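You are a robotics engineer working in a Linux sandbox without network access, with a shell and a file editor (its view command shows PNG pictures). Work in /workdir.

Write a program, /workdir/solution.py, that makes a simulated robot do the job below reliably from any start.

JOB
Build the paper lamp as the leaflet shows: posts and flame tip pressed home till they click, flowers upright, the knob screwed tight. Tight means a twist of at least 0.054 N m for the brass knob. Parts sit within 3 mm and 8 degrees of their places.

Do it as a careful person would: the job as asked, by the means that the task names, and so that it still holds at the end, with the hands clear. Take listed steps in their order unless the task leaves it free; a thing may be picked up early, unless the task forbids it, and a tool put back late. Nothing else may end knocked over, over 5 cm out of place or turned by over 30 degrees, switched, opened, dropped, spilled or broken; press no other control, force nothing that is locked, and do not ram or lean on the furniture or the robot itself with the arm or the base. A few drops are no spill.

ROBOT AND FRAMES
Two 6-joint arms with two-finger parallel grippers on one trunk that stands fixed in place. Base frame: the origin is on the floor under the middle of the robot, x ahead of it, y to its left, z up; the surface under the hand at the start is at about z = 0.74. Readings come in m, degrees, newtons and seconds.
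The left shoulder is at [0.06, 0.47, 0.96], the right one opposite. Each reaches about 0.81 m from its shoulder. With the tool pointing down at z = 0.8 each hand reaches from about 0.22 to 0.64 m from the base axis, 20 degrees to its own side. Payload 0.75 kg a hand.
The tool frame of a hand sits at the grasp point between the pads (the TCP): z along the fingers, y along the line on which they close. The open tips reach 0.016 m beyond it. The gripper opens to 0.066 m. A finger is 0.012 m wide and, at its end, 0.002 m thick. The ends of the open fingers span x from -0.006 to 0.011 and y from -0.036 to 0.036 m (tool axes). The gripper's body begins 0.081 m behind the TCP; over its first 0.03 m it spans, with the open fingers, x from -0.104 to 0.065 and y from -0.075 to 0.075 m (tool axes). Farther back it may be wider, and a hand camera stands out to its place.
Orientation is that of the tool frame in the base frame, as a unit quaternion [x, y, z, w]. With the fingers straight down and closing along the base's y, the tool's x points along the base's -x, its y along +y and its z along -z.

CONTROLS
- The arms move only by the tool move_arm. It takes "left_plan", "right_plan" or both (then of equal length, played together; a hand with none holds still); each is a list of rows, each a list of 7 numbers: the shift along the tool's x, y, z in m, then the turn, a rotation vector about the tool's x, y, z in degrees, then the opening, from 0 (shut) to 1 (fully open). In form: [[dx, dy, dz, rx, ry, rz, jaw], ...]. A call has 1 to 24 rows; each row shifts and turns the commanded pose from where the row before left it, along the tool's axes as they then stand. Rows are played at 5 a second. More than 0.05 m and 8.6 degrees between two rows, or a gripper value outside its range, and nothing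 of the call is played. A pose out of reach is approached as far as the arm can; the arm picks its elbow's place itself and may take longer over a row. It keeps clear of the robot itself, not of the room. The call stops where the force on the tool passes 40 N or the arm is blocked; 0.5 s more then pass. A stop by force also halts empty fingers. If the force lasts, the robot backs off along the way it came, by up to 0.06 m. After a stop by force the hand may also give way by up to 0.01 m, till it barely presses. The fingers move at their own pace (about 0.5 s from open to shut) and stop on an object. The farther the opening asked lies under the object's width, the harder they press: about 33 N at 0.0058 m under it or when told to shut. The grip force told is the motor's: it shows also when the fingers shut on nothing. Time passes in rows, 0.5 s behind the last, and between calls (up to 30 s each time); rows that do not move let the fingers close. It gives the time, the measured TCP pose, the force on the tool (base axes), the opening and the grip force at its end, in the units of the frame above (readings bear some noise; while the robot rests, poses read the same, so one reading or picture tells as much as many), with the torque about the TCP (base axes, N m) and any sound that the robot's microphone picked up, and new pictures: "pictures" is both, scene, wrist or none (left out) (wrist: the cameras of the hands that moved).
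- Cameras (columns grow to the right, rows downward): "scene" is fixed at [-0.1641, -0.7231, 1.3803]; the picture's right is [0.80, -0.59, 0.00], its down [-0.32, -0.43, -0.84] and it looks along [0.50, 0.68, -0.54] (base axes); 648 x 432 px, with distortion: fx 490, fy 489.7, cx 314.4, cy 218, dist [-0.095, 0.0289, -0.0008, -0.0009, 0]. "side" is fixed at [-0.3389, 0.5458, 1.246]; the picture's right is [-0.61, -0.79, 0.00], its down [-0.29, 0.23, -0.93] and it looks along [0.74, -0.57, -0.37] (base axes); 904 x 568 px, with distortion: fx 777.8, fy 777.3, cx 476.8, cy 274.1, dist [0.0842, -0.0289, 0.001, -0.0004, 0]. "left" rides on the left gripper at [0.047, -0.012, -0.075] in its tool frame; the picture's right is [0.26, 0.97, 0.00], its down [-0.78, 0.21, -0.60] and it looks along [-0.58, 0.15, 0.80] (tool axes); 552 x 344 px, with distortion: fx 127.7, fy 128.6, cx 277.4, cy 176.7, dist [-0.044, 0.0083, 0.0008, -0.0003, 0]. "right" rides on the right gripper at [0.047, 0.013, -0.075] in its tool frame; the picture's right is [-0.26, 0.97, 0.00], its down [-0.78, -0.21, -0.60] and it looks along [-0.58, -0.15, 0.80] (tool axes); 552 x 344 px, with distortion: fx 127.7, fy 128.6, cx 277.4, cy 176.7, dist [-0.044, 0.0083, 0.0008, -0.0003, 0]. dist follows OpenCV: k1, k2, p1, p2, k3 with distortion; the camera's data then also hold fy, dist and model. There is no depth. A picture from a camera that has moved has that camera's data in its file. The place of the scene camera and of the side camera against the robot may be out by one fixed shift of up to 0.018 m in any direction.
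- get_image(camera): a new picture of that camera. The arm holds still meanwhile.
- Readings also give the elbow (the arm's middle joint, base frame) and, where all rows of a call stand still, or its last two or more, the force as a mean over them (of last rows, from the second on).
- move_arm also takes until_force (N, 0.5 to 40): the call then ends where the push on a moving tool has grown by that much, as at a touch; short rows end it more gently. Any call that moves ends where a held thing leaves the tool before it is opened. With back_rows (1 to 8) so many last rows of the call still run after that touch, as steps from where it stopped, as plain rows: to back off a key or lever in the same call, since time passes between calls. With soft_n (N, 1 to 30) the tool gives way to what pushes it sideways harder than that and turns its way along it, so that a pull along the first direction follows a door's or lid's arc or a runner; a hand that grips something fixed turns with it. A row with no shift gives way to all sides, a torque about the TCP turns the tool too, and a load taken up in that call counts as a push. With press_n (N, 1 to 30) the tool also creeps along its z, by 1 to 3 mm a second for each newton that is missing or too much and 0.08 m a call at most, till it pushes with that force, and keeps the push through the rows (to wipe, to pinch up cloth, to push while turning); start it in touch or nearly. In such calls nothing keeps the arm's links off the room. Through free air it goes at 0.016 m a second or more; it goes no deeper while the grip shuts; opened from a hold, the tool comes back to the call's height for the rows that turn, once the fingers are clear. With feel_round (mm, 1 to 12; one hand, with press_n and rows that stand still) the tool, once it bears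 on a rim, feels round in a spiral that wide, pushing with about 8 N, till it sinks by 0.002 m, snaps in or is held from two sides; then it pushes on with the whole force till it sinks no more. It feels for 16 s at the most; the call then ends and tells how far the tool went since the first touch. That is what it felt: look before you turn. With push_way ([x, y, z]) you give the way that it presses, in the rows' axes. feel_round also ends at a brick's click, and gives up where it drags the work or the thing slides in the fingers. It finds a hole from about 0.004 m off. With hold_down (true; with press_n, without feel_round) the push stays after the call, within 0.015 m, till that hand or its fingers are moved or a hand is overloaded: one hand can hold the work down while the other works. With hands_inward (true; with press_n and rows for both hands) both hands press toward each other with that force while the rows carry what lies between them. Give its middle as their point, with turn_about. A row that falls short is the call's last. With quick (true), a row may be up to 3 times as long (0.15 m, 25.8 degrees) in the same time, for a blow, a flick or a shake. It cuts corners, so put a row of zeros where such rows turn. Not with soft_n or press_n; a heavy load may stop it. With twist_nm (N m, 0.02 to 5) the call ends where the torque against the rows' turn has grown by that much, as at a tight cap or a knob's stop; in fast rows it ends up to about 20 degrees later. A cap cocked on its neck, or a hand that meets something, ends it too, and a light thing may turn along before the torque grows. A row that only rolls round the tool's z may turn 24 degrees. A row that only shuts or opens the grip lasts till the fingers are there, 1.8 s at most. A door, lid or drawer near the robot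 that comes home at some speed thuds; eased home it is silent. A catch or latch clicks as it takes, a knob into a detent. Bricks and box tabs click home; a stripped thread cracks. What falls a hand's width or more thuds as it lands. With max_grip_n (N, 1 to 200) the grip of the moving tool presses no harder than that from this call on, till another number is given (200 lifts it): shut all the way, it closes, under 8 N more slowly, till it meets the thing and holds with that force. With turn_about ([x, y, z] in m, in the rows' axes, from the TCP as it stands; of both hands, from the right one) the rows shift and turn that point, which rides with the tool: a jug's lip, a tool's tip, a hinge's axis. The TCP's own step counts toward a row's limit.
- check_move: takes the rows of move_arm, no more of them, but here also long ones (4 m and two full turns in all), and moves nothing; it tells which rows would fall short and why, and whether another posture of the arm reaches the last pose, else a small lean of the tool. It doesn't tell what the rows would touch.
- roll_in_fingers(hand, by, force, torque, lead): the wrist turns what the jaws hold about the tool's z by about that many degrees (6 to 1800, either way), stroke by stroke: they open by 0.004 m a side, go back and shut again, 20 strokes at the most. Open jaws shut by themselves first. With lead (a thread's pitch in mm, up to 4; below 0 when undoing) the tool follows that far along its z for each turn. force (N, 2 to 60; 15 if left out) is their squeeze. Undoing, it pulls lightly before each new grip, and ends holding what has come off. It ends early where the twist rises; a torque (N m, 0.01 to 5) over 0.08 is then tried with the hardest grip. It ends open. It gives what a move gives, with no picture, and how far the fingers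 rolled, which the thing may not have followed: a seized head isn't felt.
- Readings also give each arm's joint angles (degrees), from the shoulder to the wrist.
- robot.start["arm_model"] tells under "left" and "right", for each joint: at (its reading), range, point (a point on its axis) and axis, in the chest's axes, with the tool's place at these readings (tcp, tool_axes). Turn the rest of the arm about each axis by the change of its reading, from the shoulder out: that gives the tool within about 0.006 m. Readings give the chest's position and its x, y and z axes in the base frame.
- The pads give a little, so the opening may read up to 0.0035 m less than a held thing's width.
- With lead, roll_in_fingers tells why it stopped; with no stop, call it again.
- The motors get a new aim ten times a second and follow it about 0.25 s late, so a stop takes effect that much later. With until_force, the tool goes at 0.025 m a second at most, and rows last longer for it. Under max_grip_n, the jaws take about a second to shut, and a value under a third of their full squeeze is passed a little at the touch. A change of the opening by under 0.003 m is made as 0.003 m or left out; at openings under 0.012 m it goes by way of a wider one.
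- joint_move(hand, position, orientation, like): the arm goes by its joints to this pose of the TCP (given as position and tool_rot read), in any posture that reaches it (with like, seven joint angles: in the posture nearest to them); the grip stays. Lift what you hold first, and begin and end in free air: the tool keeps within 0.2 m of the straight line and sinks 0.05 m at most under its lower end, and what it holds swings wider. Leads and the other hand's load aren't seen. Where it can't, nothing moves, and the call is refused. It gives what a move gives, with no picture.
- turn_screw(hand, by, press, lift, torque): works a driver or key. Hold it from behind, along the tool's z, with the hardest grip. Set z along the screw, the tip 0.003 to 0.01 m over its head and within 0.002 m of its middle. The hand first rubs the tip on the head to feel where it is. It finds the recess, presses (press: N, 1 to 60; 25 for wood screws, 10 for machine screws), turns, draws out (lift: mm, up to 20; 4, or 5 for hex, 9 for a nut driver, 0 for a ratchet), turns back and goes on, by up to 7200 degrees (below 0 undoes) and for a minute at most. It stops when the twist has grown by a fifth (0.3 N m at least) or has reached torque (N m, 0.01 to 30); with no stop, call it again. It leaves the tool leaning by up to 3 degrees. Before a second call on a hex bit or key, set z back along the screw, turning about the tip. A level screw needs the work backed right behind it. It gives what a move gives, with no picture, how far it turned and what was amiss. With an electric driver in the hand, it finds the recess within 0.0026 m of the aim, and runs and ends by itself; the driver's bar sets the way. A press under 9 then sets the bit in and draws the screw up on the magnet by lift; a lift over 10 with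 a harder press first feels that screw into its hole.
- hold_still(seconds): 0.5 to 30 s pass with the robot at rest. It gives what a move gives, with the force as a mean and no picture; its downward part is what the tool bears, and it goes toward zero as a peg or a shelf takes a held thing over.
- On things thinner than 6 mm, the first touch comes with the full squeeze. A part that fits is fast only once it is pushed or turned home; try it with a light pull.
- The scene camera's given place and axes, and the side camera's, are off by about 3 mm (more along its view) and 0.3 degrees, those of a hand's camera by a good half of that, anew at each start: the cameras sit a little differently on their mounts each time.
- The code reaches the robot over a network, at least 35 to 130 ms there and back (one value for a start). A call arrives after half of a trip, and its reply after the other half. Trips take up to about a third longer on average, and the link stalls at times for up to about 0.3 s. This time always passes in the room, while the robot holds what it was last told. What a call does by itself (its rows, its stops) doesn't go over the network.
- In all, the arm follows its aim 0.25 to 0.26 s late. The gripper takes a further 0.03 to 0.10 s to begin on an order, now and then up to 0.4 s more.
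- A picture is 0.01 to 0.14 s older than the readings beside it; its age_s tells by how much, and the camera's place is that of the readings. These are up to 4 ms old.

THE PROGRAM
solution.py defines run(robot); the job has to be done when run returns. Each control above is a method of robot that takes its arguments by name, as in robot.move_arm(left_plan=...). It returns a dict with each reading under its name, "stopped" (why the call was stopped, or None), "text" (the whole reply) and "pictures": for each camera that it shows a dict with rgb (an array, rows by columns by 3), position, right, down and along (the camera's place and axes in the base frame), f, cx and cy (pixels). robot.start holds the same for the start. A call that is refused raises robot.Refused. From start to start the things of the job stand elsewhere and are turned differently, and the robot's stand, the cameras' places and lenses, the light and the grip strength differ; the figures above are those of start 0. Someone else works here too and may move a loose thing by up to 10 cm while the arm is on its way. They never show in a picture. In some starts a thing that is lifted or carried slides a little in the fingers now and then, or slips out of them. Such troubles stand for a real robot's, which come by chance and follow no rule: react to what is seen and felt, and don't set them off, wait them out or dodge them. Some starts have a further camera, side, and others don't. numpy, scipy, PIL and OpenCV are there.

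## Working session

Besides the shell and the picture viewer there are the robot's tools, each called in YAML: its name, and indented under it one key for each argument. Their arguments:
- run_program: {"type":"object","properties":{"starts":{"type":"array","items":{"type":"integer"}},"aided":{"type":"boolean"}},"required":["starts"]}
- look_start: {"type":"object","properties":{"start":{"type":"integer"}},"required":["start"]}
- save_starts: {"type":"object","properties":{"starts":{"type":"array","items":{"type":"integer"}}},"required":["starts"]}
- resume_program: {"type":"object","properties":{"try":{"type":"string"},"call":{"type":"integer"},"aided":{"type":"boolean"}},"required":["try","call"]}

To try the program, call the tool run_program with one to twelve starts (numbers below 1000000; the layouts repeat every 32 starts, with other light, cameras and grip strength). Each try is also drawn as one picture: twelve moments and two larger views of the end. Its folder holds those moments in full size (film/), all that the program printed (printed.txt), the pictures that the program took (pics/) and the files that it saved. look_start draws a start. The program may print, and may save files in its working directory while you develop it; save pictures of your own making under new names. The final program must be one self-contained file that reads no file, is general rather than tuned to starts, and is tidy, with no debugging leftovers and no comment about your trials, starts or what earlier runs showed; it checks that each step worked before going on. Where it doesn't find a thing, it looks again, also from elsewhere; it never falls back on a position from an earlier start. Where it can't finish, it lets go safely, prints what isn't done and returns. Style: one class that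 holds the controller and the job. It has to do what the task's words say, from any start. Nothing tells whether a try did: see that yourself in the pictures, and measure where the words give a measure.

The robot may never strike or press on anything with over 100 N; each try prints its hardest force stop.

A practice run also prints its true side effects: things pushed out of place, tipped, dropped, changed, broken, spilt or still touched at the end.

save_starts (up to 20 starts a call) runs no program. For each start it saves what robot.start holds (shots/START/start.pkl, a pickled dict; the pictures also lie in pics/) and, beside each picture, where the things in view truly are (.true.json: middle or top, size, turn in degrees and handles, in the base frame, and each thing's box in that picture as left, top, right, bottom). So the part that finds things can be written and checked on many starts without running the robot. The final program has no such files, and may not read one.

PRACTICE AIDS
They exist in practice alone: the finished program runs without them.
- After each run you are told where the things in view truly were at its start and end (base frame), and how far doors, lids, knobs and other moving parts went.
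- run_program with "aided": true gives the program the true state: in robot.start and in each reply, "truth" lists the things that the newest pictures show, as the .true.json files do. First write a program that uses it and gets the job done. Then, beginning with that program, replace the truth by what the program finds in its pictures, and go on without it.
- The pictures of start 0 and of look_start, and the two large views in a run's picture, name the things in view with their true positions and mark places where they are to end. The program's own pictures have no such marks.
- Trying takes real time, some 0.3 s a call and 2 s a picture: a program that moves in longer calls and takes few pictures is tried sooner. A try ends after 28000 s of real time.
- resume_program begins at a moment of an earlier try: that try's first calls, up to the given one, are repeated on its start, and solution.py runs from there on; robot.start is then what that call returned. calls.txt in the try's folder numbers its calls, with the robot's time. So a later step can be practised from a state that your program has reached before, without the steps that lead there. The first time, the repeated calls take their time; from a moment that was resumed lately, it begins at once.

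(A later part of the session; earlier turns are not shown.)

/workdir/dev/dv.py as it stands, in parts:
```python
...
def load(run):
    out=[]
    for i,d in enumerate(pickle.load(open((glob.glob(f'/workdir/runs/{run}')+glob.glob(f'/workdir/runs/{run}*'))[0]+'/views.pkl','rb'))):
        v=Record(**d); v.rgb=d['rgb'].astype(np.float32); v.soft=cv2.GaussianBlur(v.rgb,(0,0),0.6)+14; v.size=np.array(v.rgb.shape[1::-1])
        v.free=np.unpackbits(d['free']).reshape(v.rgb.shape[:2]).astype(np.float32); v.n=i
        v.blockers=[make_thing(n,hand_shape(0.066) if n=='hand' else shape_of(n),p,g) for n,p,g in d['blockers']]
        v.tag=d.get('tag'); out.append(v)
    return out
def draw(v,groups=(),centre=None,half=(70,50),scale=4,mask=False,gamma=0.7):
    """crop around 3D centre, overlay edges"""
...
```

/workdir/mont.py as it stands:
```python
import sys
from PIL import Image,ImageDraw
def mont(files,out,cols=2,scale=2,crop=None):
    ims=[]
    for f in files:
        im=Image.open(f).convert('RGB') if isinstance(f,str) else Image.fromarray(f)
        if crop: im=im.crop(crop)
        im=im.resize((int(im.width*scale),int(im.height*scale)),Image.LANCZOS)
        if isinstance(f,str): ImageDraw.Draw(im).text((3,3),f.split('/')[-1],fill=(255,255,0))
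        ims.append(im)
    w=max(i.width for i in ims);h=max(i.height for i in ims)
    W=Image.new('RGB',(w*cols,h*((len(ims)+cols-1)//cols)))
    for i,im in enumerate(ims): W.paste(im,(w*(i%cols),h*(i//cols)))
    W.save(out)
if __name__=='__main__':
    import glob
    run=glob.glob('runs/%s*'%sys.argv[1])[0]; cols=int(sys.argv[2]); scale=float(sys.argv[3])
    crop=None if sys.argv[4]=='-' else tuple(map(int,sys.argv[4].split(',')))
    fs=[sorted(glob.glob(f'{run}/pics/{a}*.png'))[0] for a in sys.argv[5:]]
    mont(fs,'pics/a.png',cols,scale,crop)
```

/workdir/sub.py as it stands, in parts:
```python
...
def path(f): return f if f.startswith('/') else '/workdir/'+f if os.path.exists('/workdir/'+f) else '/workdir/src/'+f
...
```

run_program:
  starts: [1011,1012,1013,1014,1015,1016,1017,1018,1019,1020]

```text
start 1011: the program ran to its end; ended at 1205 s after 948 calls; force stops 0; side effects: none; picture: runs/052_start1011/film.png
truly, at the start (base frame, m): battery candle middle [0.284, 0.119, 0.773], turned -171.0 degrees; paper pane middle [0.435, 0.035, 0.815], turned 0.0 degrees; paper pane middle [0.435, 0.083, 0.815], turned 0.0 degrees; paper pane middle [0.435, 0.131, 0.815], turned 0.0 degrees; paper pane middle [0.435, 0.179, 0.815], turned 0.0 degrees; lattice lid middle [0.358, -0.533, 0.758], turned 151.0 degrees; flame tip middle [0.418, 0.245, 0.757], turned 54.0 degrees; grooved post middle [0.295, -0.289, 0.766], turned -139.0 degrees; grooved post middle [0.343, -0.289, 0.766], turned -139.0 degrees; grooved post middle [0.391, -0.289, 0.766], turned -139.0 degrees; grooved post middle [0.439, -0.289, 0.766], turned -139.0 degrees; brass knob middle [0.313, 0.248, 0.759], turned 162.0 degrees; lamp base middle [0.42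, -0.1, 0.762], turned -90.0 degrees; grey craft board middle [0.385, -0.1, 0.758], turned -90.0 degrees; calculator clear button middle [0.541, 0.09, 0.756], slid to -0.0 (shut 0.0, open 0.002); five hundred yen coin middle [0.555, 0.181, 0.745], turned 0.0 degrees
truly, at the end (base frame, m): battery candle middle [0.421, -0.097, 0.795], turned -149.0 degrees; paper pane middle [0.417, -0.047, 0.835], turned 3.0 degrees; paper pane middle [0.47, -0.095, 0.835], turned -87.0 degrees; paper pane middle [0.422, -0.147, 0.835], turned -177.0 degrees; paper pane middle [0.371, -0.1, 0.835], turned -87.0 degrees; lattice lid middle [0.42, -0.098, 0.912], turned 93.0 degrees; flame tip middle [0.42, -0.097, 0.83], turned 158.0 degrees; grooved post middle [0.367, -0.05, 0.834], turned 5.0 degrees; grooved post middle [0.373, -0.15, 0.834], turned 5.0 degrees; grooved post middle [0.467, -0.045, 0.834], turned 95.0 degrees; grooved post middle [0.472, -0.145, 0.834], turned 95.0 degrees; brass knob middle [0.42, -0.098, 0.924], turned 44.0 degrees; wind-up radio crank middle [0.461, 0.48, 0.839], turned to -0.0 degrees (shut 0.0, open 360.0); bunch of keys middle [0.31, 0.51, 0.743], turned -9.0 degrees; wind-up radio middle [0.456, 0.513, 0.782], turned -81.0 degrees; washers drawer middle [0.381, -0.804, 1.083], slid to 0.0 (shut 0.0, open 0.095)
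truly, parts that move: calculator clear button slides from 0 (shut) to 2 (open) mm: -0 at the start, -0 to -0 on the way, -0 at the end; wind-up radio crank turns from 0 (shut) to 360 (open) degrees: -0 at the start, -0 to -0 on the way, -0 at the end; calculator plus button slides from 0 (shut) to 2 (open) mm: -0 at the start, -0 to -0 on the way, -0 at the end; spares drawer slides from 0 (shut) to 95 (open) mm: 0 at the start, 0 to 0 on the way, 0 at the end; calculator equals button slides from 0 (shut) to 2 (open) mm: -0 at the start, -0 to -0 on the way, -0 at the end; wind-up radio mode switch slides from 0 (shut) to 16 (open) mm: 0 at the start, 0 to 0 on the way, 0 at the end; calculator zero button slides from 0 (shut) to 2 (open) mm: -0 at the start, -0 to -0 on the way, -0 at the end; washers drawer slides from 0 (shut) to 95 (open) mm: 0 at the start, 0 to 0 on the way, 0 at the end
The knob is tight, with about 0.23 N m.

start 1012: the program ran to its end; ended at 1291 s after 1024 calls; force stops 0; side effects: none; picture: runs/052_start1012/film.png
truly, at the start (base frame, m): battery candle middle [0.399, 0.301, 0.773], turned -95.0 degrees; paper pane middle [0.535, 0.135, 0.815], turned 0.0 degrees; paper pane middle [0.535, 0.183, 0.815], turned 0.0 degrees; paper pane middle [0.535, 0.231, 0.815], turned 0.0 degrees; paper pane middle [0.535, 0.279, 0.815], turned 0.0 degrees; lattice lid middle [0.431, -0.423, 0.758], turned -83.0 degrees; flame tip middle [0.345, 0.239, 0.749], turned -109.0 degrees; grooved post middle [0.395, -0.189, 0.766], turned -143.0 degrees; grooved post middle [0.443, -0.189, 0.766], turned -143.0 degrees; grooved post middle [0.491, -0.189, 0.766], turned -143.0 degrees; grooved post middle [0.539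, -0.189, 0.766], turned -143.0 degrees; brass knob middle [0.522, 0.35, 0.759], turned 66.0 degrees; lamp base middle [0.52, 0.0, 0.762], turned -90.0 degrees; grey craft board middle [0.485, 0.0, 0.758], turned -90.0 degrees; wind-up radio crank middle [0.563, 0.538, 0.839], turned to -0.0 degrees (shut 0.0, open 360.0); calculator clear button middle [0.641, 0.19, 0.756], slid to -0.0 (shut 0.0, open 0.002)
truly, at the end (base frame, m): battery candle middle [0.44, -0.013, 0.795], turned -22.0 degrees; paper pane middle [0.45, 0.035, 0.835], turned -12.0 degrees; paper pane middle [0.488, -0.025, 0.835], turned -102.0 degrees; paper pane middle [0.429, -0.063, 0.835], turned 168.0 degrees; paper pane middle [0.391, -0.003, 0.835], turned -102.0 degrees; lattice lid middle [0.439, -0.014, 0.912], turned -103.0 degrees; flame tip middle [0.44, -0.013, 0.83], turned -176.0 degrees; grooved post middle [0.38, -0.053, 0.834], turned -10.0 degrees; grooved post middle [0.499, 0.025, 0.834], turned 80.0 degrees; grooved post middle [0.478, -0.073, 0.834], turned 80.0 degrees; grooved post middle [0.401, 0.045, 0.834], turned -10.0 degrees; brass knob middle [0.439, -0.014, 0.924], turned 73.0 degrees; wind-up radio crank middle [0.563, 0.538, 0.839], turned to -0.0 degrees (shut 0.0, open 360.0); bunch of keys middle [0.449, 0.597, 0.743], turned 10.0 degrees; folded glasses middle [0.45, -0.633, 0.761], turned 33.0 degrees
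truly, parts that move: wind-up radio crank turns from 0 (shut) to 360 (open) degrees: -0 at the start, -0 to -0 on the way, -0 at the end; calculator clear button slides from 0 (shut) to 2 (open) mm: -0 at the start, -0 to -0 on the way, -0 at the end; right pencil drawer slides from 0 (shut) to 300 (open) mm: 0 at the start, 0 to 0 on the way, 0 at the end; calculator plus button slides from 0 (shut) to 2 (open) mm: -0 at the start, -0 to -0 on the way, -0 at the end; top desk drawer slides from 0 (shut) to 364 (open) mm: 0 at the start, 0 to 0 on the way, 0 at the end; calculator zero button slides from 0 (shut) to 2 (open) mm: -0 at the start, -0 to -0 on the way, -0 at the end; wind-up radio mode switch slides from 0 (shut) to 16 (open) mm: 0 at the start, 0 to 0 on the way, 0 at the end; calculator equals button slides from 0 (shut) to 2 (open) mm: -0 at the start, -0 to -0 on the way, -0 at the end
Trouble: the right arm stopped: stopped in row 2 (right hand): the held thing left the tool; the commanded pose is now the measured one.
The knob is tight, with about 0.14 N m.

start 1013: the program ran to its end; ended at 1178 s after 995 calls; force stops 0; side effects: none; picture: runs/052_start1013/film.png
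truly, at the start (base frame, m): battery candle middle [0.319, 0.066, 0.773], turned -101.0 degrees; paper pane middle [0.435, 0.185, 0.815], turned 0.0 degrees; paper pane middle [0.435, 0.233, 0.815], turned 0.0 degrees; paper pane middle [0.435, 0.281, 0.815], turned 0.0 degrees; paper pane middle [0.435, 0.329, 0.815], turned 0.0 degrees; lattice lid middle [0.399, -0.385, 0.758], turned -169.0 degrees; flame tip middle [0.357, 0.295, 0.757], turned -24.0 degrees; grooved post middle [0.295, -0.139, 0.766], turned -147.0 degrees; grooved post middle [0.343, -0.139, 0.766], turned -147.0 degrees; grooved post middle [0.391, -0.139, 0.766], turned -147.0 degrees; grooved post middle [0.439, -0.139, 0.766], turned -147.0 degrees; brass knob middle [0.335, 0.37, 0.759], turned 103.0 degrees; lamp base middle [0.42, 0.05, 0.762], turned -90.0 degrees; grey craft board middle [0.385, 0.05, 0.758], turned -90.0 degrees; lamp leaflet middle [0.62, -0.189, 0.873], turned -89.0 degrees; wind-up radio crank middle [0.444, 0.595, 0.839], turned to -0.0 degrees (shut 0.0, open 360.0)
truly, at the end (base frame, m): battery candle middle [0.423, 0.054, 0.795], turned -76.0 degrees; paper pane middle [0.418, 0.104, 0.835], turned 5.0 degrees; paper pane middle [0.473, 0.058, 0.835], turned -85.0 degrees; paper pane middle [0.427, 0.005, 0.835], turned 5.0 degrees; paper pane middle [0.373, 0.05, 0.835], turned -85.0 degrees; lattice lid middle [0.423, 0.054, 0.912], turned 4.0 degrees; flame tip middle [0.423, 0.054, 0.83], turned -116.0 degrees; grooved post middle [0.469, 0.108, 0.834], turned 96.0 degrees; grooved post middle [0.477, 0.009, 0.834], turned 97.0 degrees; grooved post middle [0.378, 0.0, 0.834], turned 7.0 degrees; grooved post middle [0.369, 0.1, 0.834], turned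 -176.0 degrees; brass knob middle [0.423, 0.054, 0.924], turned 7.0 degrees; washers drawer middle [0.381, -0.654, 1.083], slid to 0.0 (shut 0.0, open 0.095); spares drawer middle [0.381, -0.654, 1.024], slid to 0.0 (shut 0.0, open 0.095); cells drawer middle [0.381, -0.654, 1.142], slid to -0.0 (shut 0.0, open 0.095); wind-up radio crank middle [0.444, 0.595, 0.839], turned to -0.0 degrees (shut 0.0, open 360.0)
truly, parts that move: wind-up radio crank turns from 0 (shut) to 360 (open) degrees: -0 at the start, -0 to -0 on the way, -0 at the end; spares drawer slides from 0 (shut) to 95 (open) mm: 0 at the start, 0 to 0 on the way, 0 at the end; cash box left dial turns from 0 (shut) to 324 (open) degrees: 0 at the start, 0 to 0 on the way, 0 at the end; calculator plus button slides from 0 (shut) to 2 (open) mm: -0 at the start, -0 to -0 on the way, -0 at the end; calculator equals button slides from 0 (shut) to 2 (open) mm: -0 at the start, -0 to -0 on the way, -0 at the end; washers drawer slides from 0 (shut) to 95 (open) mm: 0 at the start, 0 to 0 on the way, 0 at the end; cells drawer slides from 0 (shut) to 95 (open) mm: -0 at the start, -0 to -0 on the way, -0 at the end; wind-up radio mode switch slides from 0 (shut) to 16 (open) mm: 0 at the start, 0 to 0 on the way, 0 at the end
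The knob is tight, with about 0.11 N m.

start 1014: the program ran to its end; ended at 1246 s after 1044 calls; force stops 0; side effects: none; picture: runs/052_start1014/film.png
truly, at the start (base frame, m): battery candle middle [0.389, 0.089, 0.773], turned -70.0 degrees; paper pane middle [0.535, 0.135, 0.815], turned 0.0 degrees; paper pane middle [0.535, 0.183, 0.815], turned 0.0 degrees; paper pane middle [0.535, 0.231, 0.815], turned 0.0 degrees; paper pane middle [0.535, 0.279, 0.815], turned 0.0 degrees; lattice lid middle [0.523, -0.395, 0.758], turned 53.0 degrees; flame tip middle [0.4, -0.06, 0.757], turned 51.0 degrees; grooved post middle [0.395, -0.189, 0.766], turned -147.0 degrees; grooved post middle [0.443, -0.189, 0.766], turned -147.0 degrees; grooved post middle [0.491, -0.189, 0.766], turned -147.0 degrees; grooved post middle [0.539, -0.189, 0.766], turned -147.0 degrees; brass knob middle [0.405, 0.031, 0.759], turned 87.0 degrees; lamp base middle [0.52, 0.0, 0.762], turned -90.0 degrees; grey craft board middle [0.485, 0.0, 0.758], turned -90.0 degrees; wind-up radio crank middle [0.541, 0.521, 0.839], turned to -0.0 degrees (shut 0.0, open 360.0); bunch of keys middle [0.412, 0.521, 0.743], turned -17.0 degrees
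truly, at the end (base frame, m): battery candle middle [0.432, -0.004, 0.795], turned -107.0 degrees; paper pane middle [0.432, 0.047, 0.835], turned 0.0 degrees; paper pane middle [0.483, -0.004, 0.835], turned -90.0 degrees; paper pane middle [0.432, -0.054, 0.835], turned -180.0 degrees; paper pane middle [0.383, -0.004, 0.835], turned -90.0 degrees; lattice lid middle [0.432, -0.004, 0.912], turned 89.0 degrees; flame tip middle [0.432, -0.004, 0.83], turned 171.0 degrees; grooved post middle [0.382, -0.054, 0.834], turned 2.0 degrees; grooved post middle [0.482, 0.047, 0.834], turned 92.0 degrees; grooved post middle [0.482, -0.053, 0.834], turned 92.0 degrees; grooved post middle [0.382, 0.046, 0.834], turned 3.0 degrees; brass knob middle [0.432, -0.004, 0.924], turned 7.0 degrees; bunch of keys middle [0.412, 0.521, 0.743], turned -17.0 degrees; washers drawer middle [0.481, -0.704, 1.083], slid to 0.0 (shut 0.0, open 0.095); spares drawer middle [0.481, -0.704, 1.024], slid to 0.0 (shut 0.0, open 0.095); cells drawer middle [0.481, -0.704, 1.142], slid to -0.0 (shut 0.0, open 0.095)
truly, parts that move: wind-up radio crank turns from 0 (shut) to 360 (open) degrees: -0 at the start, -0 to -0 on the way, -0 at the end; right pencil drawer slides from 0 (shut) to 300 (open) mm: 0 at the start, 0 to 0 on the way, 0 at the end; spares drawer slides from 0 (shut) to 95 (open) mm: 0 at the start, 0 to 0 on the way, 0 at the end; calculator plus button slides from 0 (shut) to 2 (open) mm: -0 at the start, -0 to -0 on the way, -0 at the end; washers drawer slides from 0 (shut) to 95 (open) mm: 0 at the start, 0 to 0 on the way, 0 at the end; cells drawer slides from 0 (shut) to 95 (open) mm: -0 at the start, -0 to -0 on the way, -0 at the end; calculator zero button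 slides from 0 (shut) to 2 (open) mm: -0 at the start, -0 to -0 on the way, -0 at the end; calculator equals button slides from 0 (shut) to 2 (open) mm: -0 at the start, -0 to -0 on the way, -0 at the end
The knob is tight, with about 0.19 N m.

start 1015: the program ran to its end; ended at 1365 s after 1065 calls; force stops 0; side effects: none; picture: runs/052_start1015/film.png
truly, at the start (base frame, m): battery candle middle [0.413, -0.021, 0.773], turned -57.0 degrees; paper pane middle [0.535, 0.085, 0.815], turned 0.0 degrees; paper pane middle [0.535, 0.133, 0.815], turned 0.0 degrees; paper pane middle [0.535, 0.181, 0.815], turned 0.0 degrees; paper pane middle [0.535, 0.229, 0.815], turned 0.0 degrees; lattice lid middle [0.529, -0.433, 0.758], turned 136.0 degrees; flame tip middle [0.391, 0.201, 0.757], turned 138.0 degrees; grooved post middle [0.395, -0.239, 0.766], turned -151.0 degrees; grooved post middle [0.443, -0.239, 0.766], turned -151.0 degrees; grooved post middle [0.491, -0.239, 0.766], turned -151.0 degrees; grooved post middle [0.539, -0.239, 0.766], turned -151.0 degrees; brass knob middle [0.525, 0.301, 0.759], turned 38.0 degrees; bunch of keys middle [0.412, 0.543, 0.743], turned -5.0 degrees; wind-up radio crank middle [0.548, 0.473, 0.839], turned to -0.0 degrees (shut 0.0, open 360.0); wind-up radio middle [0.545, 0.506, 0.782], turned -85.0 degrees; grey craft board middle [0.485, -0.05, 0.758], turned -90.0 degrees
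truly, at the end (base frame, m): battery candle middle [0.442, -0.063, 0.795], turned -47.0 degrees; paper pane middle [0.452, -0.014, 0.835], turned -11.0 degrees; paper pane middle [0.492, -0.073, 0.835], turned -101.0 degrees; paper pane middle [0.432, -0.112, 0.835], turned 169.0 degrees; paper pane middle [0.393, -0.053, 0.835], turned -101.0 degrees; lattice lid middle [0.442, -0.063, 0.912], turned 168.0 degrees; flame tip middle [0.442, -0.063, 0.83], turned -157.0 degrees; grooved post middle [0.383, -0.103, 0.834], turned -10.0 degrees; grooved post middle [0.501, -0.024, 0.834], turned 78.0 degrees; grooved post middle [0.482, -0.122, 0.834], turned 78.0 degrees; grooved post middle [0.403, -0.005, 0.834], turned -9.0 degrees; brass knob middle [0.442, -0.063, 0.924], turned -40.0 degrees; bunch of keys middle [0.412, 0.543, 0.743], turned -5.0 degrees; wind-up radio crank middle [0.548, 0.473, 0.839], turned to -0.0 degrees (shut 0.0, open 360.0); wind-up radio mode switch middle [0.513, 0.481, 0.771], slid to 0.0 (shut 0.0, open 0.016); washers drawer middle [0.481, -0.754, 1.083], slid to 0.0 (shut 0.0, open 0.095)
truly, parts that move: wind-up radio crank turns from 0 (shut) to 360 (open) degrees: -0 at the start, -0 to -0 on the way, -0 at the end; right pencil drawer slides from 0 (shut) to 300 (open) mm: 0 at the start, 0 to 0 on the way, 0 at the end; spares drawer slides from 0 (shut) to 95 (open) mm: 0 at the start, 0 to 0 on the way, 0 at the end; calculator plus button slides from 0 (shut) to 2 (open) mm: -0 at the start, -0 to -0 on the way, -0 at the end; wind-up radio mode switch slides from 0 (shut) to 16 (open) mm: 0 at the start, 0 to 0 on the way, 0 at the end; washers drawer slides from 0 (shut) to 95 (open) mm: 0 at the start, 0 to 0 on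 the way, 0 at the end; calculator equals button slides from 0 (shut) to 2 (open) mm: -0 at the start, -0 to -0 on the way, -0 at the end; calculator clear button slides from 0 (shut) to 2 (open) mm: -0 at the start, -0 to -0 on the way, -0 at the end
The knob is tight, with about 0.22 N m.

start 1016: the program ran to its end; ended at 1411 s after 1165 calls; force stops 0; side effects: none; picture: runs/052_start1016/film.png
truly, at the start (base frame, m): battery candle middle [0.427, 0.163, 0.773], turned 69.0 degrees; paper pane middle [0.535, 0.085, 0.815], turned 0.0 degrees; paper pane middle [0.535, 0.133, 0.815], turned 0.0 degrees; paper pane middle [0.535, 0.181, 0.815], turned 0.0 degrees; paper pane middle [0.535, 0.229, 0.815], turned 0.0 degrees; lattice lid middle [0.472, -0.493, 0.758], turned 42.0 degrees; flame tip middle [0.334, 0.291, 0.749], turned 4.0 degrees; grooved post middle [0.395, -0.239, 0.766], turned -150.0 degrees; grooved post middle [0.443, -0.239, 0.766], turned -150.0 degrees; grooved post middle [0.491, -0.239, 0.766], turned -150.0 degrees; grooved post middle [0.539, -0.239, 0.766], turned -150.0 degrees; brass knob middle [0.557, 0.298, 0.759], turned 47.0 degrees; grey craft board middle [0.485, -0.05, 0.758], turned -90.0 degrees; lamp base middle [0.52, -0.05, 0.762], turned -90.0 degrees; calculator clear button middle [0.641, 0.14, 0.756], slid to -0.0 (shut 0.0, open 0.002); calculator zero button middle [0.641, 0.113, 0.756], slid to -0.0 (shut 0.0, open 0.002)
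truly, at the end (base frame, m): battery candle middle [0.446, -0.038, 0.795], turned -4.0 degrees; paper pane middle [0.459, 0.011, 0.835], turned -14.0 degrees; paper pane middle [0.495, -0.05, 0.835], turned -104.0 degrees; paper pane middle [0.434, -0.086, 0.835], turned 166.0 degrees; paper pane middle [0.398, -0.026, 0.835], turned -104.0 degrees; lattice lid middle [0.446, -0.038, 0.912], turned 76.0 degrees; flame tip middle [0.446, -0.038, 0.83], turned -15.0 degrees; grooved post middle [0.386, -0.075, 0.834], turned -12.0 degrees; grooved post middle [0.507, -0.002, 0.834], turned 78.0 degrees; grooved post middle [0.483, -0.099, 0.834], turned 78.0 degrees; grooved post middle [0.41, 0.022, 0.834], turned -11.0 degrees; brass knob middle [0.446, -0.038, 0.924], turned -28.0 degrees; bunch of keys middle [0.438, 0.51, 0.743], turned -14.0 degrees; wind-up radio crank middle [0.559, 0.529, 0.839], turned to -0.0 degrees (shut 0.0, open 360.0); washers drawer middle [0.481, -0.754, 1.083], slid to 0.0 (shut 0.0, open 0.095); spares drawer middle [0.481, -0.754, 1.024], slid to 0.0 (shut 0.0, open 0.095)
truly, parts that move: calculator clear button slides from 0 (shut) to 2 (open) mm: -0 at the start, -0 to -0 on the way, -0 at the end; calculator zero button slides from 0 (shut) to 2 (open) mm: -0 at the start, -0 to -0 on the way, -0 at the end; wind-up radio crank turns from 0 (shut) to 360 (open) degrees: -0 at the start, -0 to -0 on the way, -0 at the end; right pencil drawer slides from 0 (shut) to 300 (open) mm: 0 at the start, 0 to 0 on the way, 0 at the end; calculator plus button slides from 0 (shut) to 2 (open) mm: -0 at the start, -0 to -0 on the way, -0 at the end; cash box right dial turns from 0 (shut) to 324 (open) degrees: 0 at the start, 0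 to 0 on the way, 0 at the end; top desk drawer slides from 0 (shut) to 364 (open) mm: 0 at the start, 0 to 0 on the way, 0 at the end; calculator equals button slides from 0 (shut) to 2 (open) mm: -0 at the start, -0 to -0 on the way, -0 at the end
The knob is tight, with about 0.13 N m.

start 1017: the program ran to its end; ended at 1208 s after 986 calls; force stops 0; side effects: none; picture: runs/052_start1017/film.png
truly, at the start (base frame, m): battery candle middle [0.438, 0.325, 0.773], turned 60.0 degrees; paper pane middle [0.485, 0.135, 0.815], turned 0.0 degrees; paper pane middle [0.485, 0.183, 0.815], turned 0.0 degrees; paper pane middle [0.485, 0.231, 0.815], turned 0.0 degrees; paper pane middle [0.485, 0.279, 0.815], turned 0.0 degrees; lattice lid middle [0.434, -0.415, 0.758], turned 118.0 degrees; flame tip middle [0.307, 0.09, 0.748], turned 178.0 degrees; grooved post middle [0.345, -0.189, 0.766], turned -152.0 degrees; grooved post middle [0.393, -0.189, 0.766], turned -152.0 degrees; grooved post middle [0.441, -0.189, 0.766], turned -152.0 degrees; grooved post middle [0.489, -0.189, 0.766], turned -152.0 degrees; brass knob middle [0.511, 0.333, 0.759], turned 55.0 degrees; lamp base middle [0.47, 0.0, 0.762], turned -90.0 degrees; grey craft board middle [0.435, 0.0, 0.758], turned -90.0 degrees; right pencil drawer middle [0.492, -0.088, 0.652], slid to 0.0 (shut 0.0, open 0.3); calculator plus button middle [0.591, 0.11, 0.756], slid to -0.0 (shut 0.0, open 0.002)
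truly, at the end (base frame, m): battery candle middle [0.469, 0.0, 0.795], turned 119.0 degrees; paper pane middle [0.469, 0.051, 0.835], turned 0.0 degrees; paper pane middle [0.519, 0.001, 0.835], turned -90.0 degrees; paper pane middle [0.469, -0.05, 0.835], turned -180.0 degrees; paper pane middle [0.419, 0.0, 0.835], turned -90.0 degrees; lattice lid middle [0.469, 0.001, 0.912], turned -90.0 degrees; flame tip middle [0.469, 0.0, 0.829], turned 47.0 degrees; grooved post middle [0.419, -0.05, 0.834], turned 2.0 degrees; grooved post middle [0.519, 0.05, 0.834], turned 179.0 degrees; grooved post middle [0.419, 0.05, 0.834], turned 0.0 degrees; grooved post middle [0.519, -0.049, 0.834], turned 90.0 degrees; brass knob middle [0.469, 0.001, 0.924], turned 74.0 degrees; washers drawer middle [0.431, -0.704, 1.083], slid to 0.0 (shut 0.0, open 0.095); spares drawer middle [0.431, -0.704, 1.024], slid to 0.0 (shut 0.0, open 0.095); cells drawer middle [0.431, -0.704, 1.142], slid to -0.0 (shut 0.0, open 0.095); wind-up radio crank middle [0.495, 0.575, 0.839], turned to -0.0 degrees (shut 0.0, open 360.0)
truly, parts that move: right pencil drawer slides from 0 (shut) to 300 (open) mm: 0 at the start, 0 to 0 on the way, 0 at the end; calculator plus button slides from 0 (shut) to 2 (open) mm: -0 at the start, -0 to -0 on the way, -0 at the end; spares drawer slides from 0 (shut) to 95 (open) mm: 0 at the start, 0 to 0 on the way, 0 at the end; washers drawer slides from 0 (shut) to 95 (open) mm: 0 at the start, 0 to 0 on the way, 0 at the end; cells drawer slides from 0 (shut) to 95 (open) mm: -0 at the start, -0 to -0 on the way, -0 at the end; wind-up radio crank turns from 0 (shut) to 360 (open) degrees: -0 at the start, -0 to -0 on the way, -0 at the end; calculator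 equals button slides from 0 (shut) to 2 (open) mm: -0 at the start, -0 to -0 on the way, -0 at the end; calculator zero button slides from 0 (shut) to 2 (open) mm: -0 at the start, -0 to -0 on the way, -0 at the end
The knob is tight, with about 0.10 N m.

start 1018: the program ran to its end; ended at 1626 s after 1383 calls; force stops 0; side effects: none; picture: runs/052_start1018/film.png
truly, at the start (base frame, m): battery candle middle [0.444, -0.005, 0.773], turned -174.0 degrees; paper pane middle [0.585, 0.185, 0.815], turned 0.0 degrees; paper pane middle [0.585, 0.233, 0.815], turned 0.0 degrees; paper pane middle [0.585, 0.281, 0.815], turned 0.0 degrees; paper pane middle [0.585, 0.329, 0.815], turned 0.0 degrees; lattice lid middle [0.492, -0.313, 0.758], turned -179.0 degrees; flame tip middle [0.587, 0.395, 0.757], turned -175.0 degrees; grooved post middle [0.445, -0.139, 0.766], turned -141.0 degrees; grooved post middle [0.493, -0.139, 0.766], turned -141.0 degrees; grooved post middle [0.541, -0.139, 0.766], turned -141.0 degrees; grooved post middle [0.589, -0.139, 0.766], turned -141.0 degrees; brass knob middle [0.469, 0.072, 0.759], turned -71.0 degrees; grey craft board middle [0.535, 0.05, 0.758], turned -90.0 degrees; lamp base middle [0.57, 0.05, 0.762], turned -90.0 degrees; calculator clear button middle [0.691, 0.24, 0.756], slid to -0.0 (shut 0.0, open 0.002); calculator zero button middle [0.691, 0.213, 0.756], slid to -0.0 (shut 0.0, open 0.002)
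truly, at the end (base frame, m): battery candle middle [0.489, 0.03, 0.795], turned -131.0 degrees; paper pane middle [0.481, 0.08, 0.835], turned 10.0 degrees; paper pane middle [0.539, 0.039, 0.835], turned -80.0 degrees; paper pane middle [0.498, -0.018, 0.835], turned -170.0 degrees; paper pane middle [0.44, 0.022, 0.835], turned -80.0 degrees; lattice lid middle [0.49, 0.03, 0.912], turned -171.0 degrees; flame tip middle [0.489, 0.03, 0.83], turned 161.0 degrees; grooved post middle [0.449, -0.027, 0.834], turned 12.0 degrees; grooved post middle [0.53, 0.088, 0.834], turned -172.0 degrees; grooved post middle [0.547, -0.01, 0.834], turned 100.0 degrees; grooved post middle [0.432, 0.071, 0.834], turned -172.0 degrees; brass knob middle [0.49, 0.03, 0.924], turned -58.0 degrees; washers drawer middle [0.531, -0.654, 1.083], slid to 0.0 (shut 0.0, open 0.095); spares drawer middle [0.531, -0.654, 1.024], slid to 0.0 (shut 0.0, open 0.095); cells drawer middle [0.531, -0.654, 1.142], slid to -0.0 (shut 0.0, open 0.095)
truly, parts that move: calculator clear button slides from 0 (shut) to 2 (open) mm: -0 at the start, -0 to -0 on the way, -0 at the end; calculator zero button slides from 0 (shut) to 2 (open) mm: -0 at the start, -0 to -0 on the way, -0 at the end; right pencil drawer slides from 0 (shut) to 300 (open) mm: 0 at the start, 0 to 0 on the way, 0 at the end; spares drawer slides from 0 (shut) to 95 (open) mm: 0 at the start, 0 to 0 on the way, 0 at the end; top desk drawer slides from 0 (shut) to 364 (open) mm: 0 at the start, 0 to 0 on the way, 0 at the end; calculator plus button slides from 0 (shut) to 2 (open) mm: -0 at the start, -0 to -0 on the way, -0 at the end; washers drawer slides from 0 (shut) to 95 (open) mm: 0 at the start, 0 to 0 on the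 way, 0 at the end; cells drawer slides from 0 (shut) to 95 (open) mm: -0 at the start, -0 to -0 on the way, -0 at the end
Trouble: the flame does not find its peg.
The knob is tight, with about 0.18 N m.

start 1019: the program ran to its end; ended at 1340 s after 1075 calls; force stops 0; side effects: none; picture: runs/052_start1019/film.png
truly, at the start (base frame, m): battery candle middle [0.48, 0.131, 0.773], turned -35.0 degrees; paper pane middle [0.585, 0.085, 0.815], turned 0.0 degrees; paper pane middle [0.585, 0.133, 0.815], turned 0.0 degrees; paper pane middle [0.585, 0.181, 0.815], turned 0.0 degrees; paper pane middle [0.585, 0.229, 0.815], turned 0.0 degrees; lattice lid middle [0.475, -0.483, 0.758], turned 98.0 degrees; flame tip middle [0.422, 0.095, 0.757], turned 174.0 degrees; grooved post middle [0.445, -0.239, 0.766], turned -146.0 degrees; grooved post middle [0.493, -0.239, 0.766], turned -146.0 degrees; grooved post middle [0.541, -0.239, 0.766], turned -146.0 degrees; grooved post middle [0.589, -0.239, 0.766], turned -146.0 degrees; brass knob middle [0.614, 0.31, 0.759], turned -140.0 degrees; lamp base middle [0.57, -0.05, 0.762], turned -90.0 degrees; grey craft board middle [0.535, -0.05, 0.758], turned -90.0 degrees; bunch of keys middle [0.505, 0.522, 0.743], turned 24.0 degrees; wind-up radio mode switch middle [0.584, 0.505, 0.771], slid to 0.0 (shut 0.0, open 0.016)
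truly, at the end (base frame, m): battery candle middle [0.478, -0.085, 0.795], turned -45.0 degrees; paper pane middle [0.474, -0.036, 0.835], turned -175.0 degrees; paper pane middle [0.528, -0.082, 0.835], turned -85.0 degrees; paper pane middle [0.482, -0.136, 0.835], turned -175.0 degrees; paper pane middle [0.428, -0.09, 0.835], turned -85.0 degrees; lattice lid middle [0.478, -0.086, 0.912], turned 94.0 degrees; flame tip middle [0.478, -0.085, 0.83], turned -124.0 degrees; grooved post middle [0.432, -0.14, 0.834], turned 6.0 degrees; grooved post middle [0.523, -0.032, 0.834], turned 97.0 degrees; grooved post middle [0.532, -0.132, 0.834], turned 94.0 degrees; grooved post middle [0.424, -0.041, 0.834], turned 6.0 degrees; brass knob middle [0.478, -0.086, 0.924], turned -74.0 degrees; bunch of keys middle [0.505, 0.522, 0.743], turned 24.0 degrees; washers drawer middle [0.531, -0.754, 1.083], slid to 0.0 (shut 0.0, open 0.095); wind-up radio crank middle [0.618, 0.493, 0.839], turned to -0.0 degrees (shut 0.0, open 360.0); spares drawer middle [0.531, -0.754, 1.024], slid to 0.0 (shut 0.0, open 0.095)
truly, parts that move: wind-up radio mode switch slides from 0 (shut) to 16 (open) mm: 0 at the start, 0 to 0 on the way, 0 at the end; right pencil drawer slides from 0 (shut) to 300 (open) mm: 0 at the start, 0 to 0 on the way, 0 at the end; spares drawer slides from 0 (shut) to 95 (open) mm: 0 at the start, 0 to 0 on the way, 0 at the end; calculator plus button slides from 0 (shut) to 2 (open) mm: -0 at the start, -0 to -0 on the way, -0 at the end; washers drawer slides from 0 (shut) to 95 (open) mm: 0 at the start, 0 to 0 on the way, 0 at the end; wind-up radio crank turns from 0 (shut) to 360 (open) degrees: -0 at the start, -0 to -0 on the way, -0 at the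 end; calculator zero button slides from 0 (shut) to 2 (open) mm: -0 at the start, -0 to -0 on the way, -0 at the end; left pencil drawer slides from 0 (shut) to 300 (open) mm: 0 at the start, 0 to 0 on the way, 0 at the end
Trouble: the lamp is not where it was.
The knob is tight, with about 0.24 N m.

start 1020: the program ran to its end; ended at 1355 s after 1043 calls; force stops 0; side effects: none; picture: runs/052_start1020/film.png
truly, at the start (base frame, m): battery candle middle [0.493, 0.226, 0.773], turned -179.0 degrees; paper pane middle [0.485, 0.035, 0.815], turned 0.0 degrees; paper pane middle [0.485, 0.083, 0.815], turned 0.0 degrees; paper pane middle [0.485, 0.131, 0.815], turned 0.0 degrees; paper pane middle [0.485, 0.179, 0.815], turned 0.0 degrees; lattice lid middle [0.448, -0.521, 0.758], turned 160.0 degrees; flame tip middle [0.41, 0.015, 0.757], turned 130.0 degrees; grooved post middle [0.345, -0.29, 0.766], turned -150.0 degrees; grooved post middle [0.393, -0.29, 0.766], turned -150.0 degrees; grooved post middle [0.441, -0.29, 0.766], turned -150.0 degrees; grooved post middle [0.489, -0.29, 0.766], turned -150.0 degrees; brass knob middle [0.368, -0.056, 0.759], turned -97.0 degrees; lamp base middle [0.47, -0.1, 0.762], turned -90.0 degrees; grey craft board middle [0.435, -0.1, 0.758], turned -90.0 degrees; calculator plus button middle [0.591, 0.01, 0.756], slid to -0.0 (shut 0.0, open 0.002); right pencil drawer middle [0.492, -0.188, 0.652], slid to 0.0 (shut 0.0, open 0.3)
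truly, at the end (base frame, m): battery candle middle [0.451, -0.091, 0.795], turned 97.0 degrees; paper pane middle [0.439, -0.043, 0.835], turned -167.0 degrees; paper pane middle [0.499, -0.079, 0.835], turned -77.0 degrees; paper pane middle [0.462, -0.14, 0.835], turned -166.0 degrees; paper pane middle [0.402, -0.103, 0.835], turned -77.0 degrees; lattice lid middle [0.45, -0.091, 0.912], turned -167.0 degrees; flame tip middle [0.451, -0.091, 0.83], turned -35.0 degrees; grooved post middle [0.413, -0.151, 0.834], turned 104.0 degrees; grooved post middle [0.487, -0.031, 0.834], turned 105.0 degrees; grooved post middle [0.51, -0.128, 0.834], turned 105.0 degrees; grooved post middle [0.39, -0.054, 0.834], turned 15.0 degrees; brass knob middle [0.45, -0.091, 0.924], turned -66.0 degrees; wind-up radio crank middle [0.501, 0.452, 0.839], turned to -0.0 degrees (shut 0.0, open 360.0); wind-up radio middle [0.496, 0.485, 0.782], turned -82.0 degrees; washers drawer middle [0.431, -0.804, 1.083], slid to 0.0 (shut 0.0, open 0.095); spares drawer middle [0.431, -0.804, 1.024], slid to 0.0 (shut 0.0, open 0.095)
truly, parts that move: calculator plus button slides from 0 (shut) to 2 (open) mm: -0 at the start, -0 to -0 on the way, -0 at the end; right pencil drawer slides from 0 (shut) to 300 (open) mm: 0 at the start, 0 to 0 on the way, 0 at the end; spares drawer slides from 0 (shut) to 95 (open) mm: 0 at the start, 0 to 0 on the way, 0 at the end; washers drawer slides from 0 (shut) to 95 (open) mm: 0 at the start, 0 to 0 on the way, 0 at the end; calculator equals button slides from 0 (shut) to 2 (open) mm: -0 at the start, -0 to -0 on the way, -0 at the end; calculator zero button slides from 0 (shut) to 2 (open) mm: -0 at the start, -0 to -0 on the way, -0 at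 the end; wind-up radio mode switch slides from 0 (shut) to 16 (open) mm: 0 at the start, 0 to 0 on the way, 0 at the end; wind-up radio crank turns from 0 (shut) to 360 (open) degrees: -0 at the start, -0 to -0 on the way, -0 at the end
Trouble: the candle is not where it was.
The knob is tight, with about 0.15 N m.
```

```bash
cd /workdir && n=$(grep -n "TROUBLE the flame" runs/052_start1018/log.txt | cut -d: -f1); head -$n runs/052_start1018/log.txt | grep -v -E "look|inch|cells" | tail -75 | cut -c10-100 | head -42; echo ...; tail -n +$n runs/052_start1018/log.txt | grep -v -E "look|inch|cells" | head -24 | cut -c10-100; echo; grep -B10 -A4 "TROUBLE" runs/052_start1019/log.txt | cut -c10-110; echo; grep -B6 "TROUBLE" runs/052_start1012/log.txt | cut -c10-110
```

```text
107]    take flame 0.67 61 [-0.47 -0.00  0.05]
110]    gripped 0.0164 [ 1.77  0.34  0.47]
112]    grip 0.48 0.56  [-0.04  0.01  0.09]
114]    grip 0.42 0.47  [-0.13  0.08  0.30]
125]    confirm flame 0.95 0.83 [ 3.49 -0.25  6.37]
125]    relay flame [-132.46  330.00  755.98] 1.31 1.21
129]    take flame 0.7 62 [-1.10  0.08  0.04]
132]    gripped 0.0164 [-0.30  0.15 -0.81]
134]    grip 0.97 0.97  [-0.26 -0.10  0.72]
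136]    grip 0.92 0.92  [-0.23 -0.10  0.68]
147]    confirm flame 0.92 0.77 [ 0.69  0.38 -5.20]
147]    route flame 1.43 left left 50.0 50.0
151]    take flame 0.96 65 [ 0.13  0.11  0.04]
154]    gripped 0.0164 [ 0.26 -1.37 -0.68]
156]    grip 0.97 0.97  [ 0.00  0.09 -0.05]
161]    lamp 0.83 477 [   0.96    0.43  747.56] -0.32
161]    grip 0.89 0.89  [-0.04  0.13 -0.01]
163]    lower [-0.33  0.99 -2.29] [-1.0, 1.7, 3.1]
164]    lamp 0.83 472 [   0.57    0.52  747.62] -0.1
164]    grip 0.97 0.97  [ 0.03  0.07  0.15]
166]    lower [ 0.14  0.78  2.78] [-4.4, 4.1, 6.0]
167]    press 4 [-0.03  0.70  9.17] [-3.4, 3.3, 3.6]
168]    press 7 [ 0.27  0.40  8.96] [-4.2, 3.2, 10.5]
169]    press 9 [ 0.28  0.39  8.86] [-1.5, 3.0, 10.9]
179]    hangs 11.36 (0.7, 0.1) (0.76, 0.6) (0.74, 7.3)
180]    lamp 0.8 461 [   0.67    0.48  747.57] -0.15
180]    grip 0.97 0.97  [ 0.02  0.09  0.13]
182]    lower [ 1.05  0.72  2.57] [1.8, -3.0, 4.4]
183]    press 4 [ 0.79  0.79  8.96] [-7.4, 9.6, 7.2]
184]    press 7 [ 0.69  0.88  8.86] [-3.0, 5.1, 9.7]
185]    press 9 [ 0.79  0.79  8.78] [-7.2, 8.3, 11.8]
190]    hangs 11.08 (0.76, 0.2) (0.83, 0.6) (0.75, 7.4)
191]    lamp 0.83 476 [   0.69    0.40  747.59] -0.17
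191]    grip 1.0 1.0  [ 0.02  0.09  0.15]
193]    lower [ 1.20  1.37  2.06] [-5.3, 7.0, 6.8]
194]    press 4 [ 0.84  1.19  8.28] [-8.5, 10.1, 8.1]
195]    press 7 [ 0.92  0.99  8.16] [2.3, -2.9, 11.8]
196]    press 9 [ 0.74  1.29  8.44] [3.3, -2.6, 1.1]
208]    hangs 14.35 (0.81, -0.2) (0.78, 0.4) (0.69, 7.2)
209]    lamp 0.8 451 [   0.71    0.30  747.67] -0.24
209]    grip 0.94 0.94  [ 0.03  0.09  0.13]
211]    lower [ 1.05  0.59  2.65] [-1.8, -0.8, 6.2]
...
298]    TROUBLE the flame does not find its peg
311]    hangs 14.4 (0.73, -0.0) (0.8, 0.5) (0.59, 7.4)
315]    grip 0.82 0.82  [-0.10  0.09 -0.05]
326]    confirm flame 0.83 0.81 [ 1.27  2.45  6.35]
326]    route flame 1.68 left left 65.0 65.0
330]    take flame 0.86 55 [ 0.08  0.04 -0.05]
333]    gripped 0.0164 [ 0.71  0.28  0.51]
335]    grip 0.99 0.99  [ 0.06 -0.10 -0.29]
338]    lamp 0.83 402 [   1.10    0.06  747.52] -0.0996
338]    grip 1.0 1.0  [ 0.06 -0.10 -0.29]
340]    lower [ 1.16  0.05 -0.05] [-7.2, 7.6, 4.7]
341]    lamp 0.82 417 [   1.32    0.01  747.59] -0.11
341]    grip 0.99 0.99  [ 0.07 -0.11 -0.23]
343]    lower [ 1.52 -0.34  2.14] [-5.4, 5.7, 5.0]
344]    press 4 [ 0.54  0.61  7.46] [8.4, -7.9, -4.9]
345]    press 10 [-0.06  0.61  4.99] [3.2, -2.1, 13.1]
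346]    press 13 [ 0.35  0.07  3.86] [-6.1, 6.7, 19.6]
347]    !! move_arm None ['heard: snap']
347]    press 16 [ 0.37 -0.06  0.64] [-6.5, 7.4, 21.1]
355]    lamp 0.88 964 [   0.53    0.05  747.75] -0.18
355]    misfit candle 0.82 202 [-0.30 -1.11 -0.11] [-0.63  0.28 -0.00]
355] SAVED 03 355
355]    sites [ 57.30  57.57  59.16  47.56  27.71  20.14  16.13   7.50   7.90   8.23]
361]    confirm knob 0.73 0.84 [-0.52  1.19 -1.09]

757]    inch 0.42
758]    inch 0.42
759]    inch 0.23
760]    inch 1.22
761]    inch 5.51
762]    look 174 right sure [ 0.22 -0.24 -0.29 -0.02 -0.08 -0.03]
762]    hangs 16.42 (0.22, -0.0) (0.23, 2.6) (0.22, 6.3)
767]    look 175 right sure [ 0.14  0.16  0.02 -0.07 -0.08 -0.04]
770]    look 176 right sure [-0.06  0.05 -0.07 -0.06 -0.08 -0.01]
770]    lamp 0.37 624 [-86.99 -34.37 748.06] -7.85
770]    TROUBLE the lamp is not where it was
773]    look 177 right sure [ 0.32 -0.24 -0.63 -0.05  0.05  0.14]
776]    look 178 right sure [ 0.09 -0.37  0.09  0.01 -0.07  0.01]
779]    look 179 right sure [ 0.38 -0.29  0.23  0.22 -0.06 -0.06]
779]    lamp 0.42 2442 [-92.68 -36.77 747.70] -5.02

120]    press 7 [ 0.03 -1.15  5.55] [8.3, 8.8, 14.5]
121]    press 10 [-1.04 -2.37  5.73] [-5.6, -6.2, 11.7]
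122]    press 13 [-0.96 -2.50  5.70] [-7.8, -7.8, 15.1]
123]    !! move_arm None ['heard: snap']
123]    press 16 [-2.45 -3.61  2.18] [-1.6, -1.4, 20.3]
124]    !! move_arm stopped in row 2 (right hand): the held thing left the tool; the commanded pose i
124]    TROUBLE the right arm stopped: stopped in row 2 (right hand): the held thing left the tool; t
```

```bash
cd /workdir && n=$(grep -n "TROUBLE" runs/052_start1019/log.txt | cut -d: -f1); head -$n runs/052_start1019/log.txt | grep -v -E "look|inch|cells" | tail -18 | cut -c10-100; echo ...; tail -n +$n runs/052_start1019/log.txt | grep -v -E "look|inch|cells" | head -22 | cut -c10-110; cat > /tmp/v.py <<'E'
import sys; sys.path.insert(0,'/workdir/dev')
from dv import *
V=load('052_start1019')
ims=[]
for n in (173,174,176,178):
    v=V[n]; g=[b for b in v.blockers if b.name in v.lamp]
    ims.append(draw(v,[g],[-0.09,-0.035,0.91],(100,70),3))
mont(ims,'/tmp/a.png',2,1)
E
python3 /tmp/v.py
```

```text
716]    take knob 0.92 111 [ 0.22 -0.13 -0.10]
719]    gripped 0.0262 [-0.31 -0.56 -0.50]
721]    grip 0.94 0.94  [-0.12 -0.09 -0.06]
726]    lamp 0.81 853 [-87.75 -35.47 748.52] -9.08
726]    grip 0.84 0.84  [-0.08 -0.00 -0.02]
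728]    lower [-0.18 -0.69 -0.04] [0.9, 0.2, 2.9]
729]    lamp 0.8 871 [-87.61 -35.46 748.53] -9.09
729]    grip 0.77 0.77  [-0.15 -0.04 -0.12]
731]    lower [-0.60 -0.35 -0.26] [3.3, 2.9, 5.0]
732]    lamp 0.81 958 [-88.28 -35.55 748.79] -8.78
732]    grip 0.88 0.88  [-0.09  0.06 -0.09]
733]    in [-0.77 -0.04  6.35]
734]    press 3 [-0.09 -0.09  0.01] [4.1, 4.0, 2.8]
736]    started 4 10 [-3.58  0.95  6.93]
749]    hangs 11.11 (0.26, -0.6) (0.24, 2.9) (0.21, 7.9)
762]    hangs 16.42 (0.22, -0.0) (0.23, 2.6) (0.22, 6.3)
770]    lamp 0.37 624 [-86.99 -34.37 748.06] -7.85
770]    TROUBLE the lamp is not where it was
...
770]    TROUBLE the lamp is not where it was
779]    lamp 0.42 2442 [-92.68 -36.77 747.70] -5.02
779]    lamp 0.74 3673 [-91.06 -36.42 748.41] 4.91
783]    lamp 0.78 1650 [-91.07 -35.92 747.91] 5.26
783]    misfit lid 0.78 710 [-0.05  0.06  0.72] [-0.02  0.07 -0.41]
787]    lamp 0.76 2345 [-91.56 -35.70 748.46] 4.72
787]    misfit knob 0.81 210 [ 0.20  0.07 -0.59] [-0.22 -0.36 -0.00]
791]    lamp 0.78 1239 [-91.69 -36.32 748.31] 4.71
791]    knob 0.79 6.91
794]    lamp 0.78 1035 [-91.65 -35.62 748.63] 4.81
794]    knob 0.85 6.82
799]    stroke 9 0.0756 -0.0672 12.0 0.0267
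802]    lamp 0.76 1031 [-91.73 -36.43 748.67] 4.85
802]    knob 0.86 6.68
807]    stroke 9 0.0519 -0.0116 11.4 0.0267
810]    lamp 0.76 1031 [-92.33 -36.26 748.64] 5.16
810]    knob 0.83 6.5
816]    stroke 9 0.0177 -0.0363 11.9 0.0267
819]    lamp 0.76 1097 [-92.49 -36.34 748.63] 5.16
819]    knob 0.96 6.27
824]    stroke 9 0.064 -0.0771 11.8 0.0267
827]    lamp 0.75 989 [-92.37 -36.37 748.67] 5.17
```

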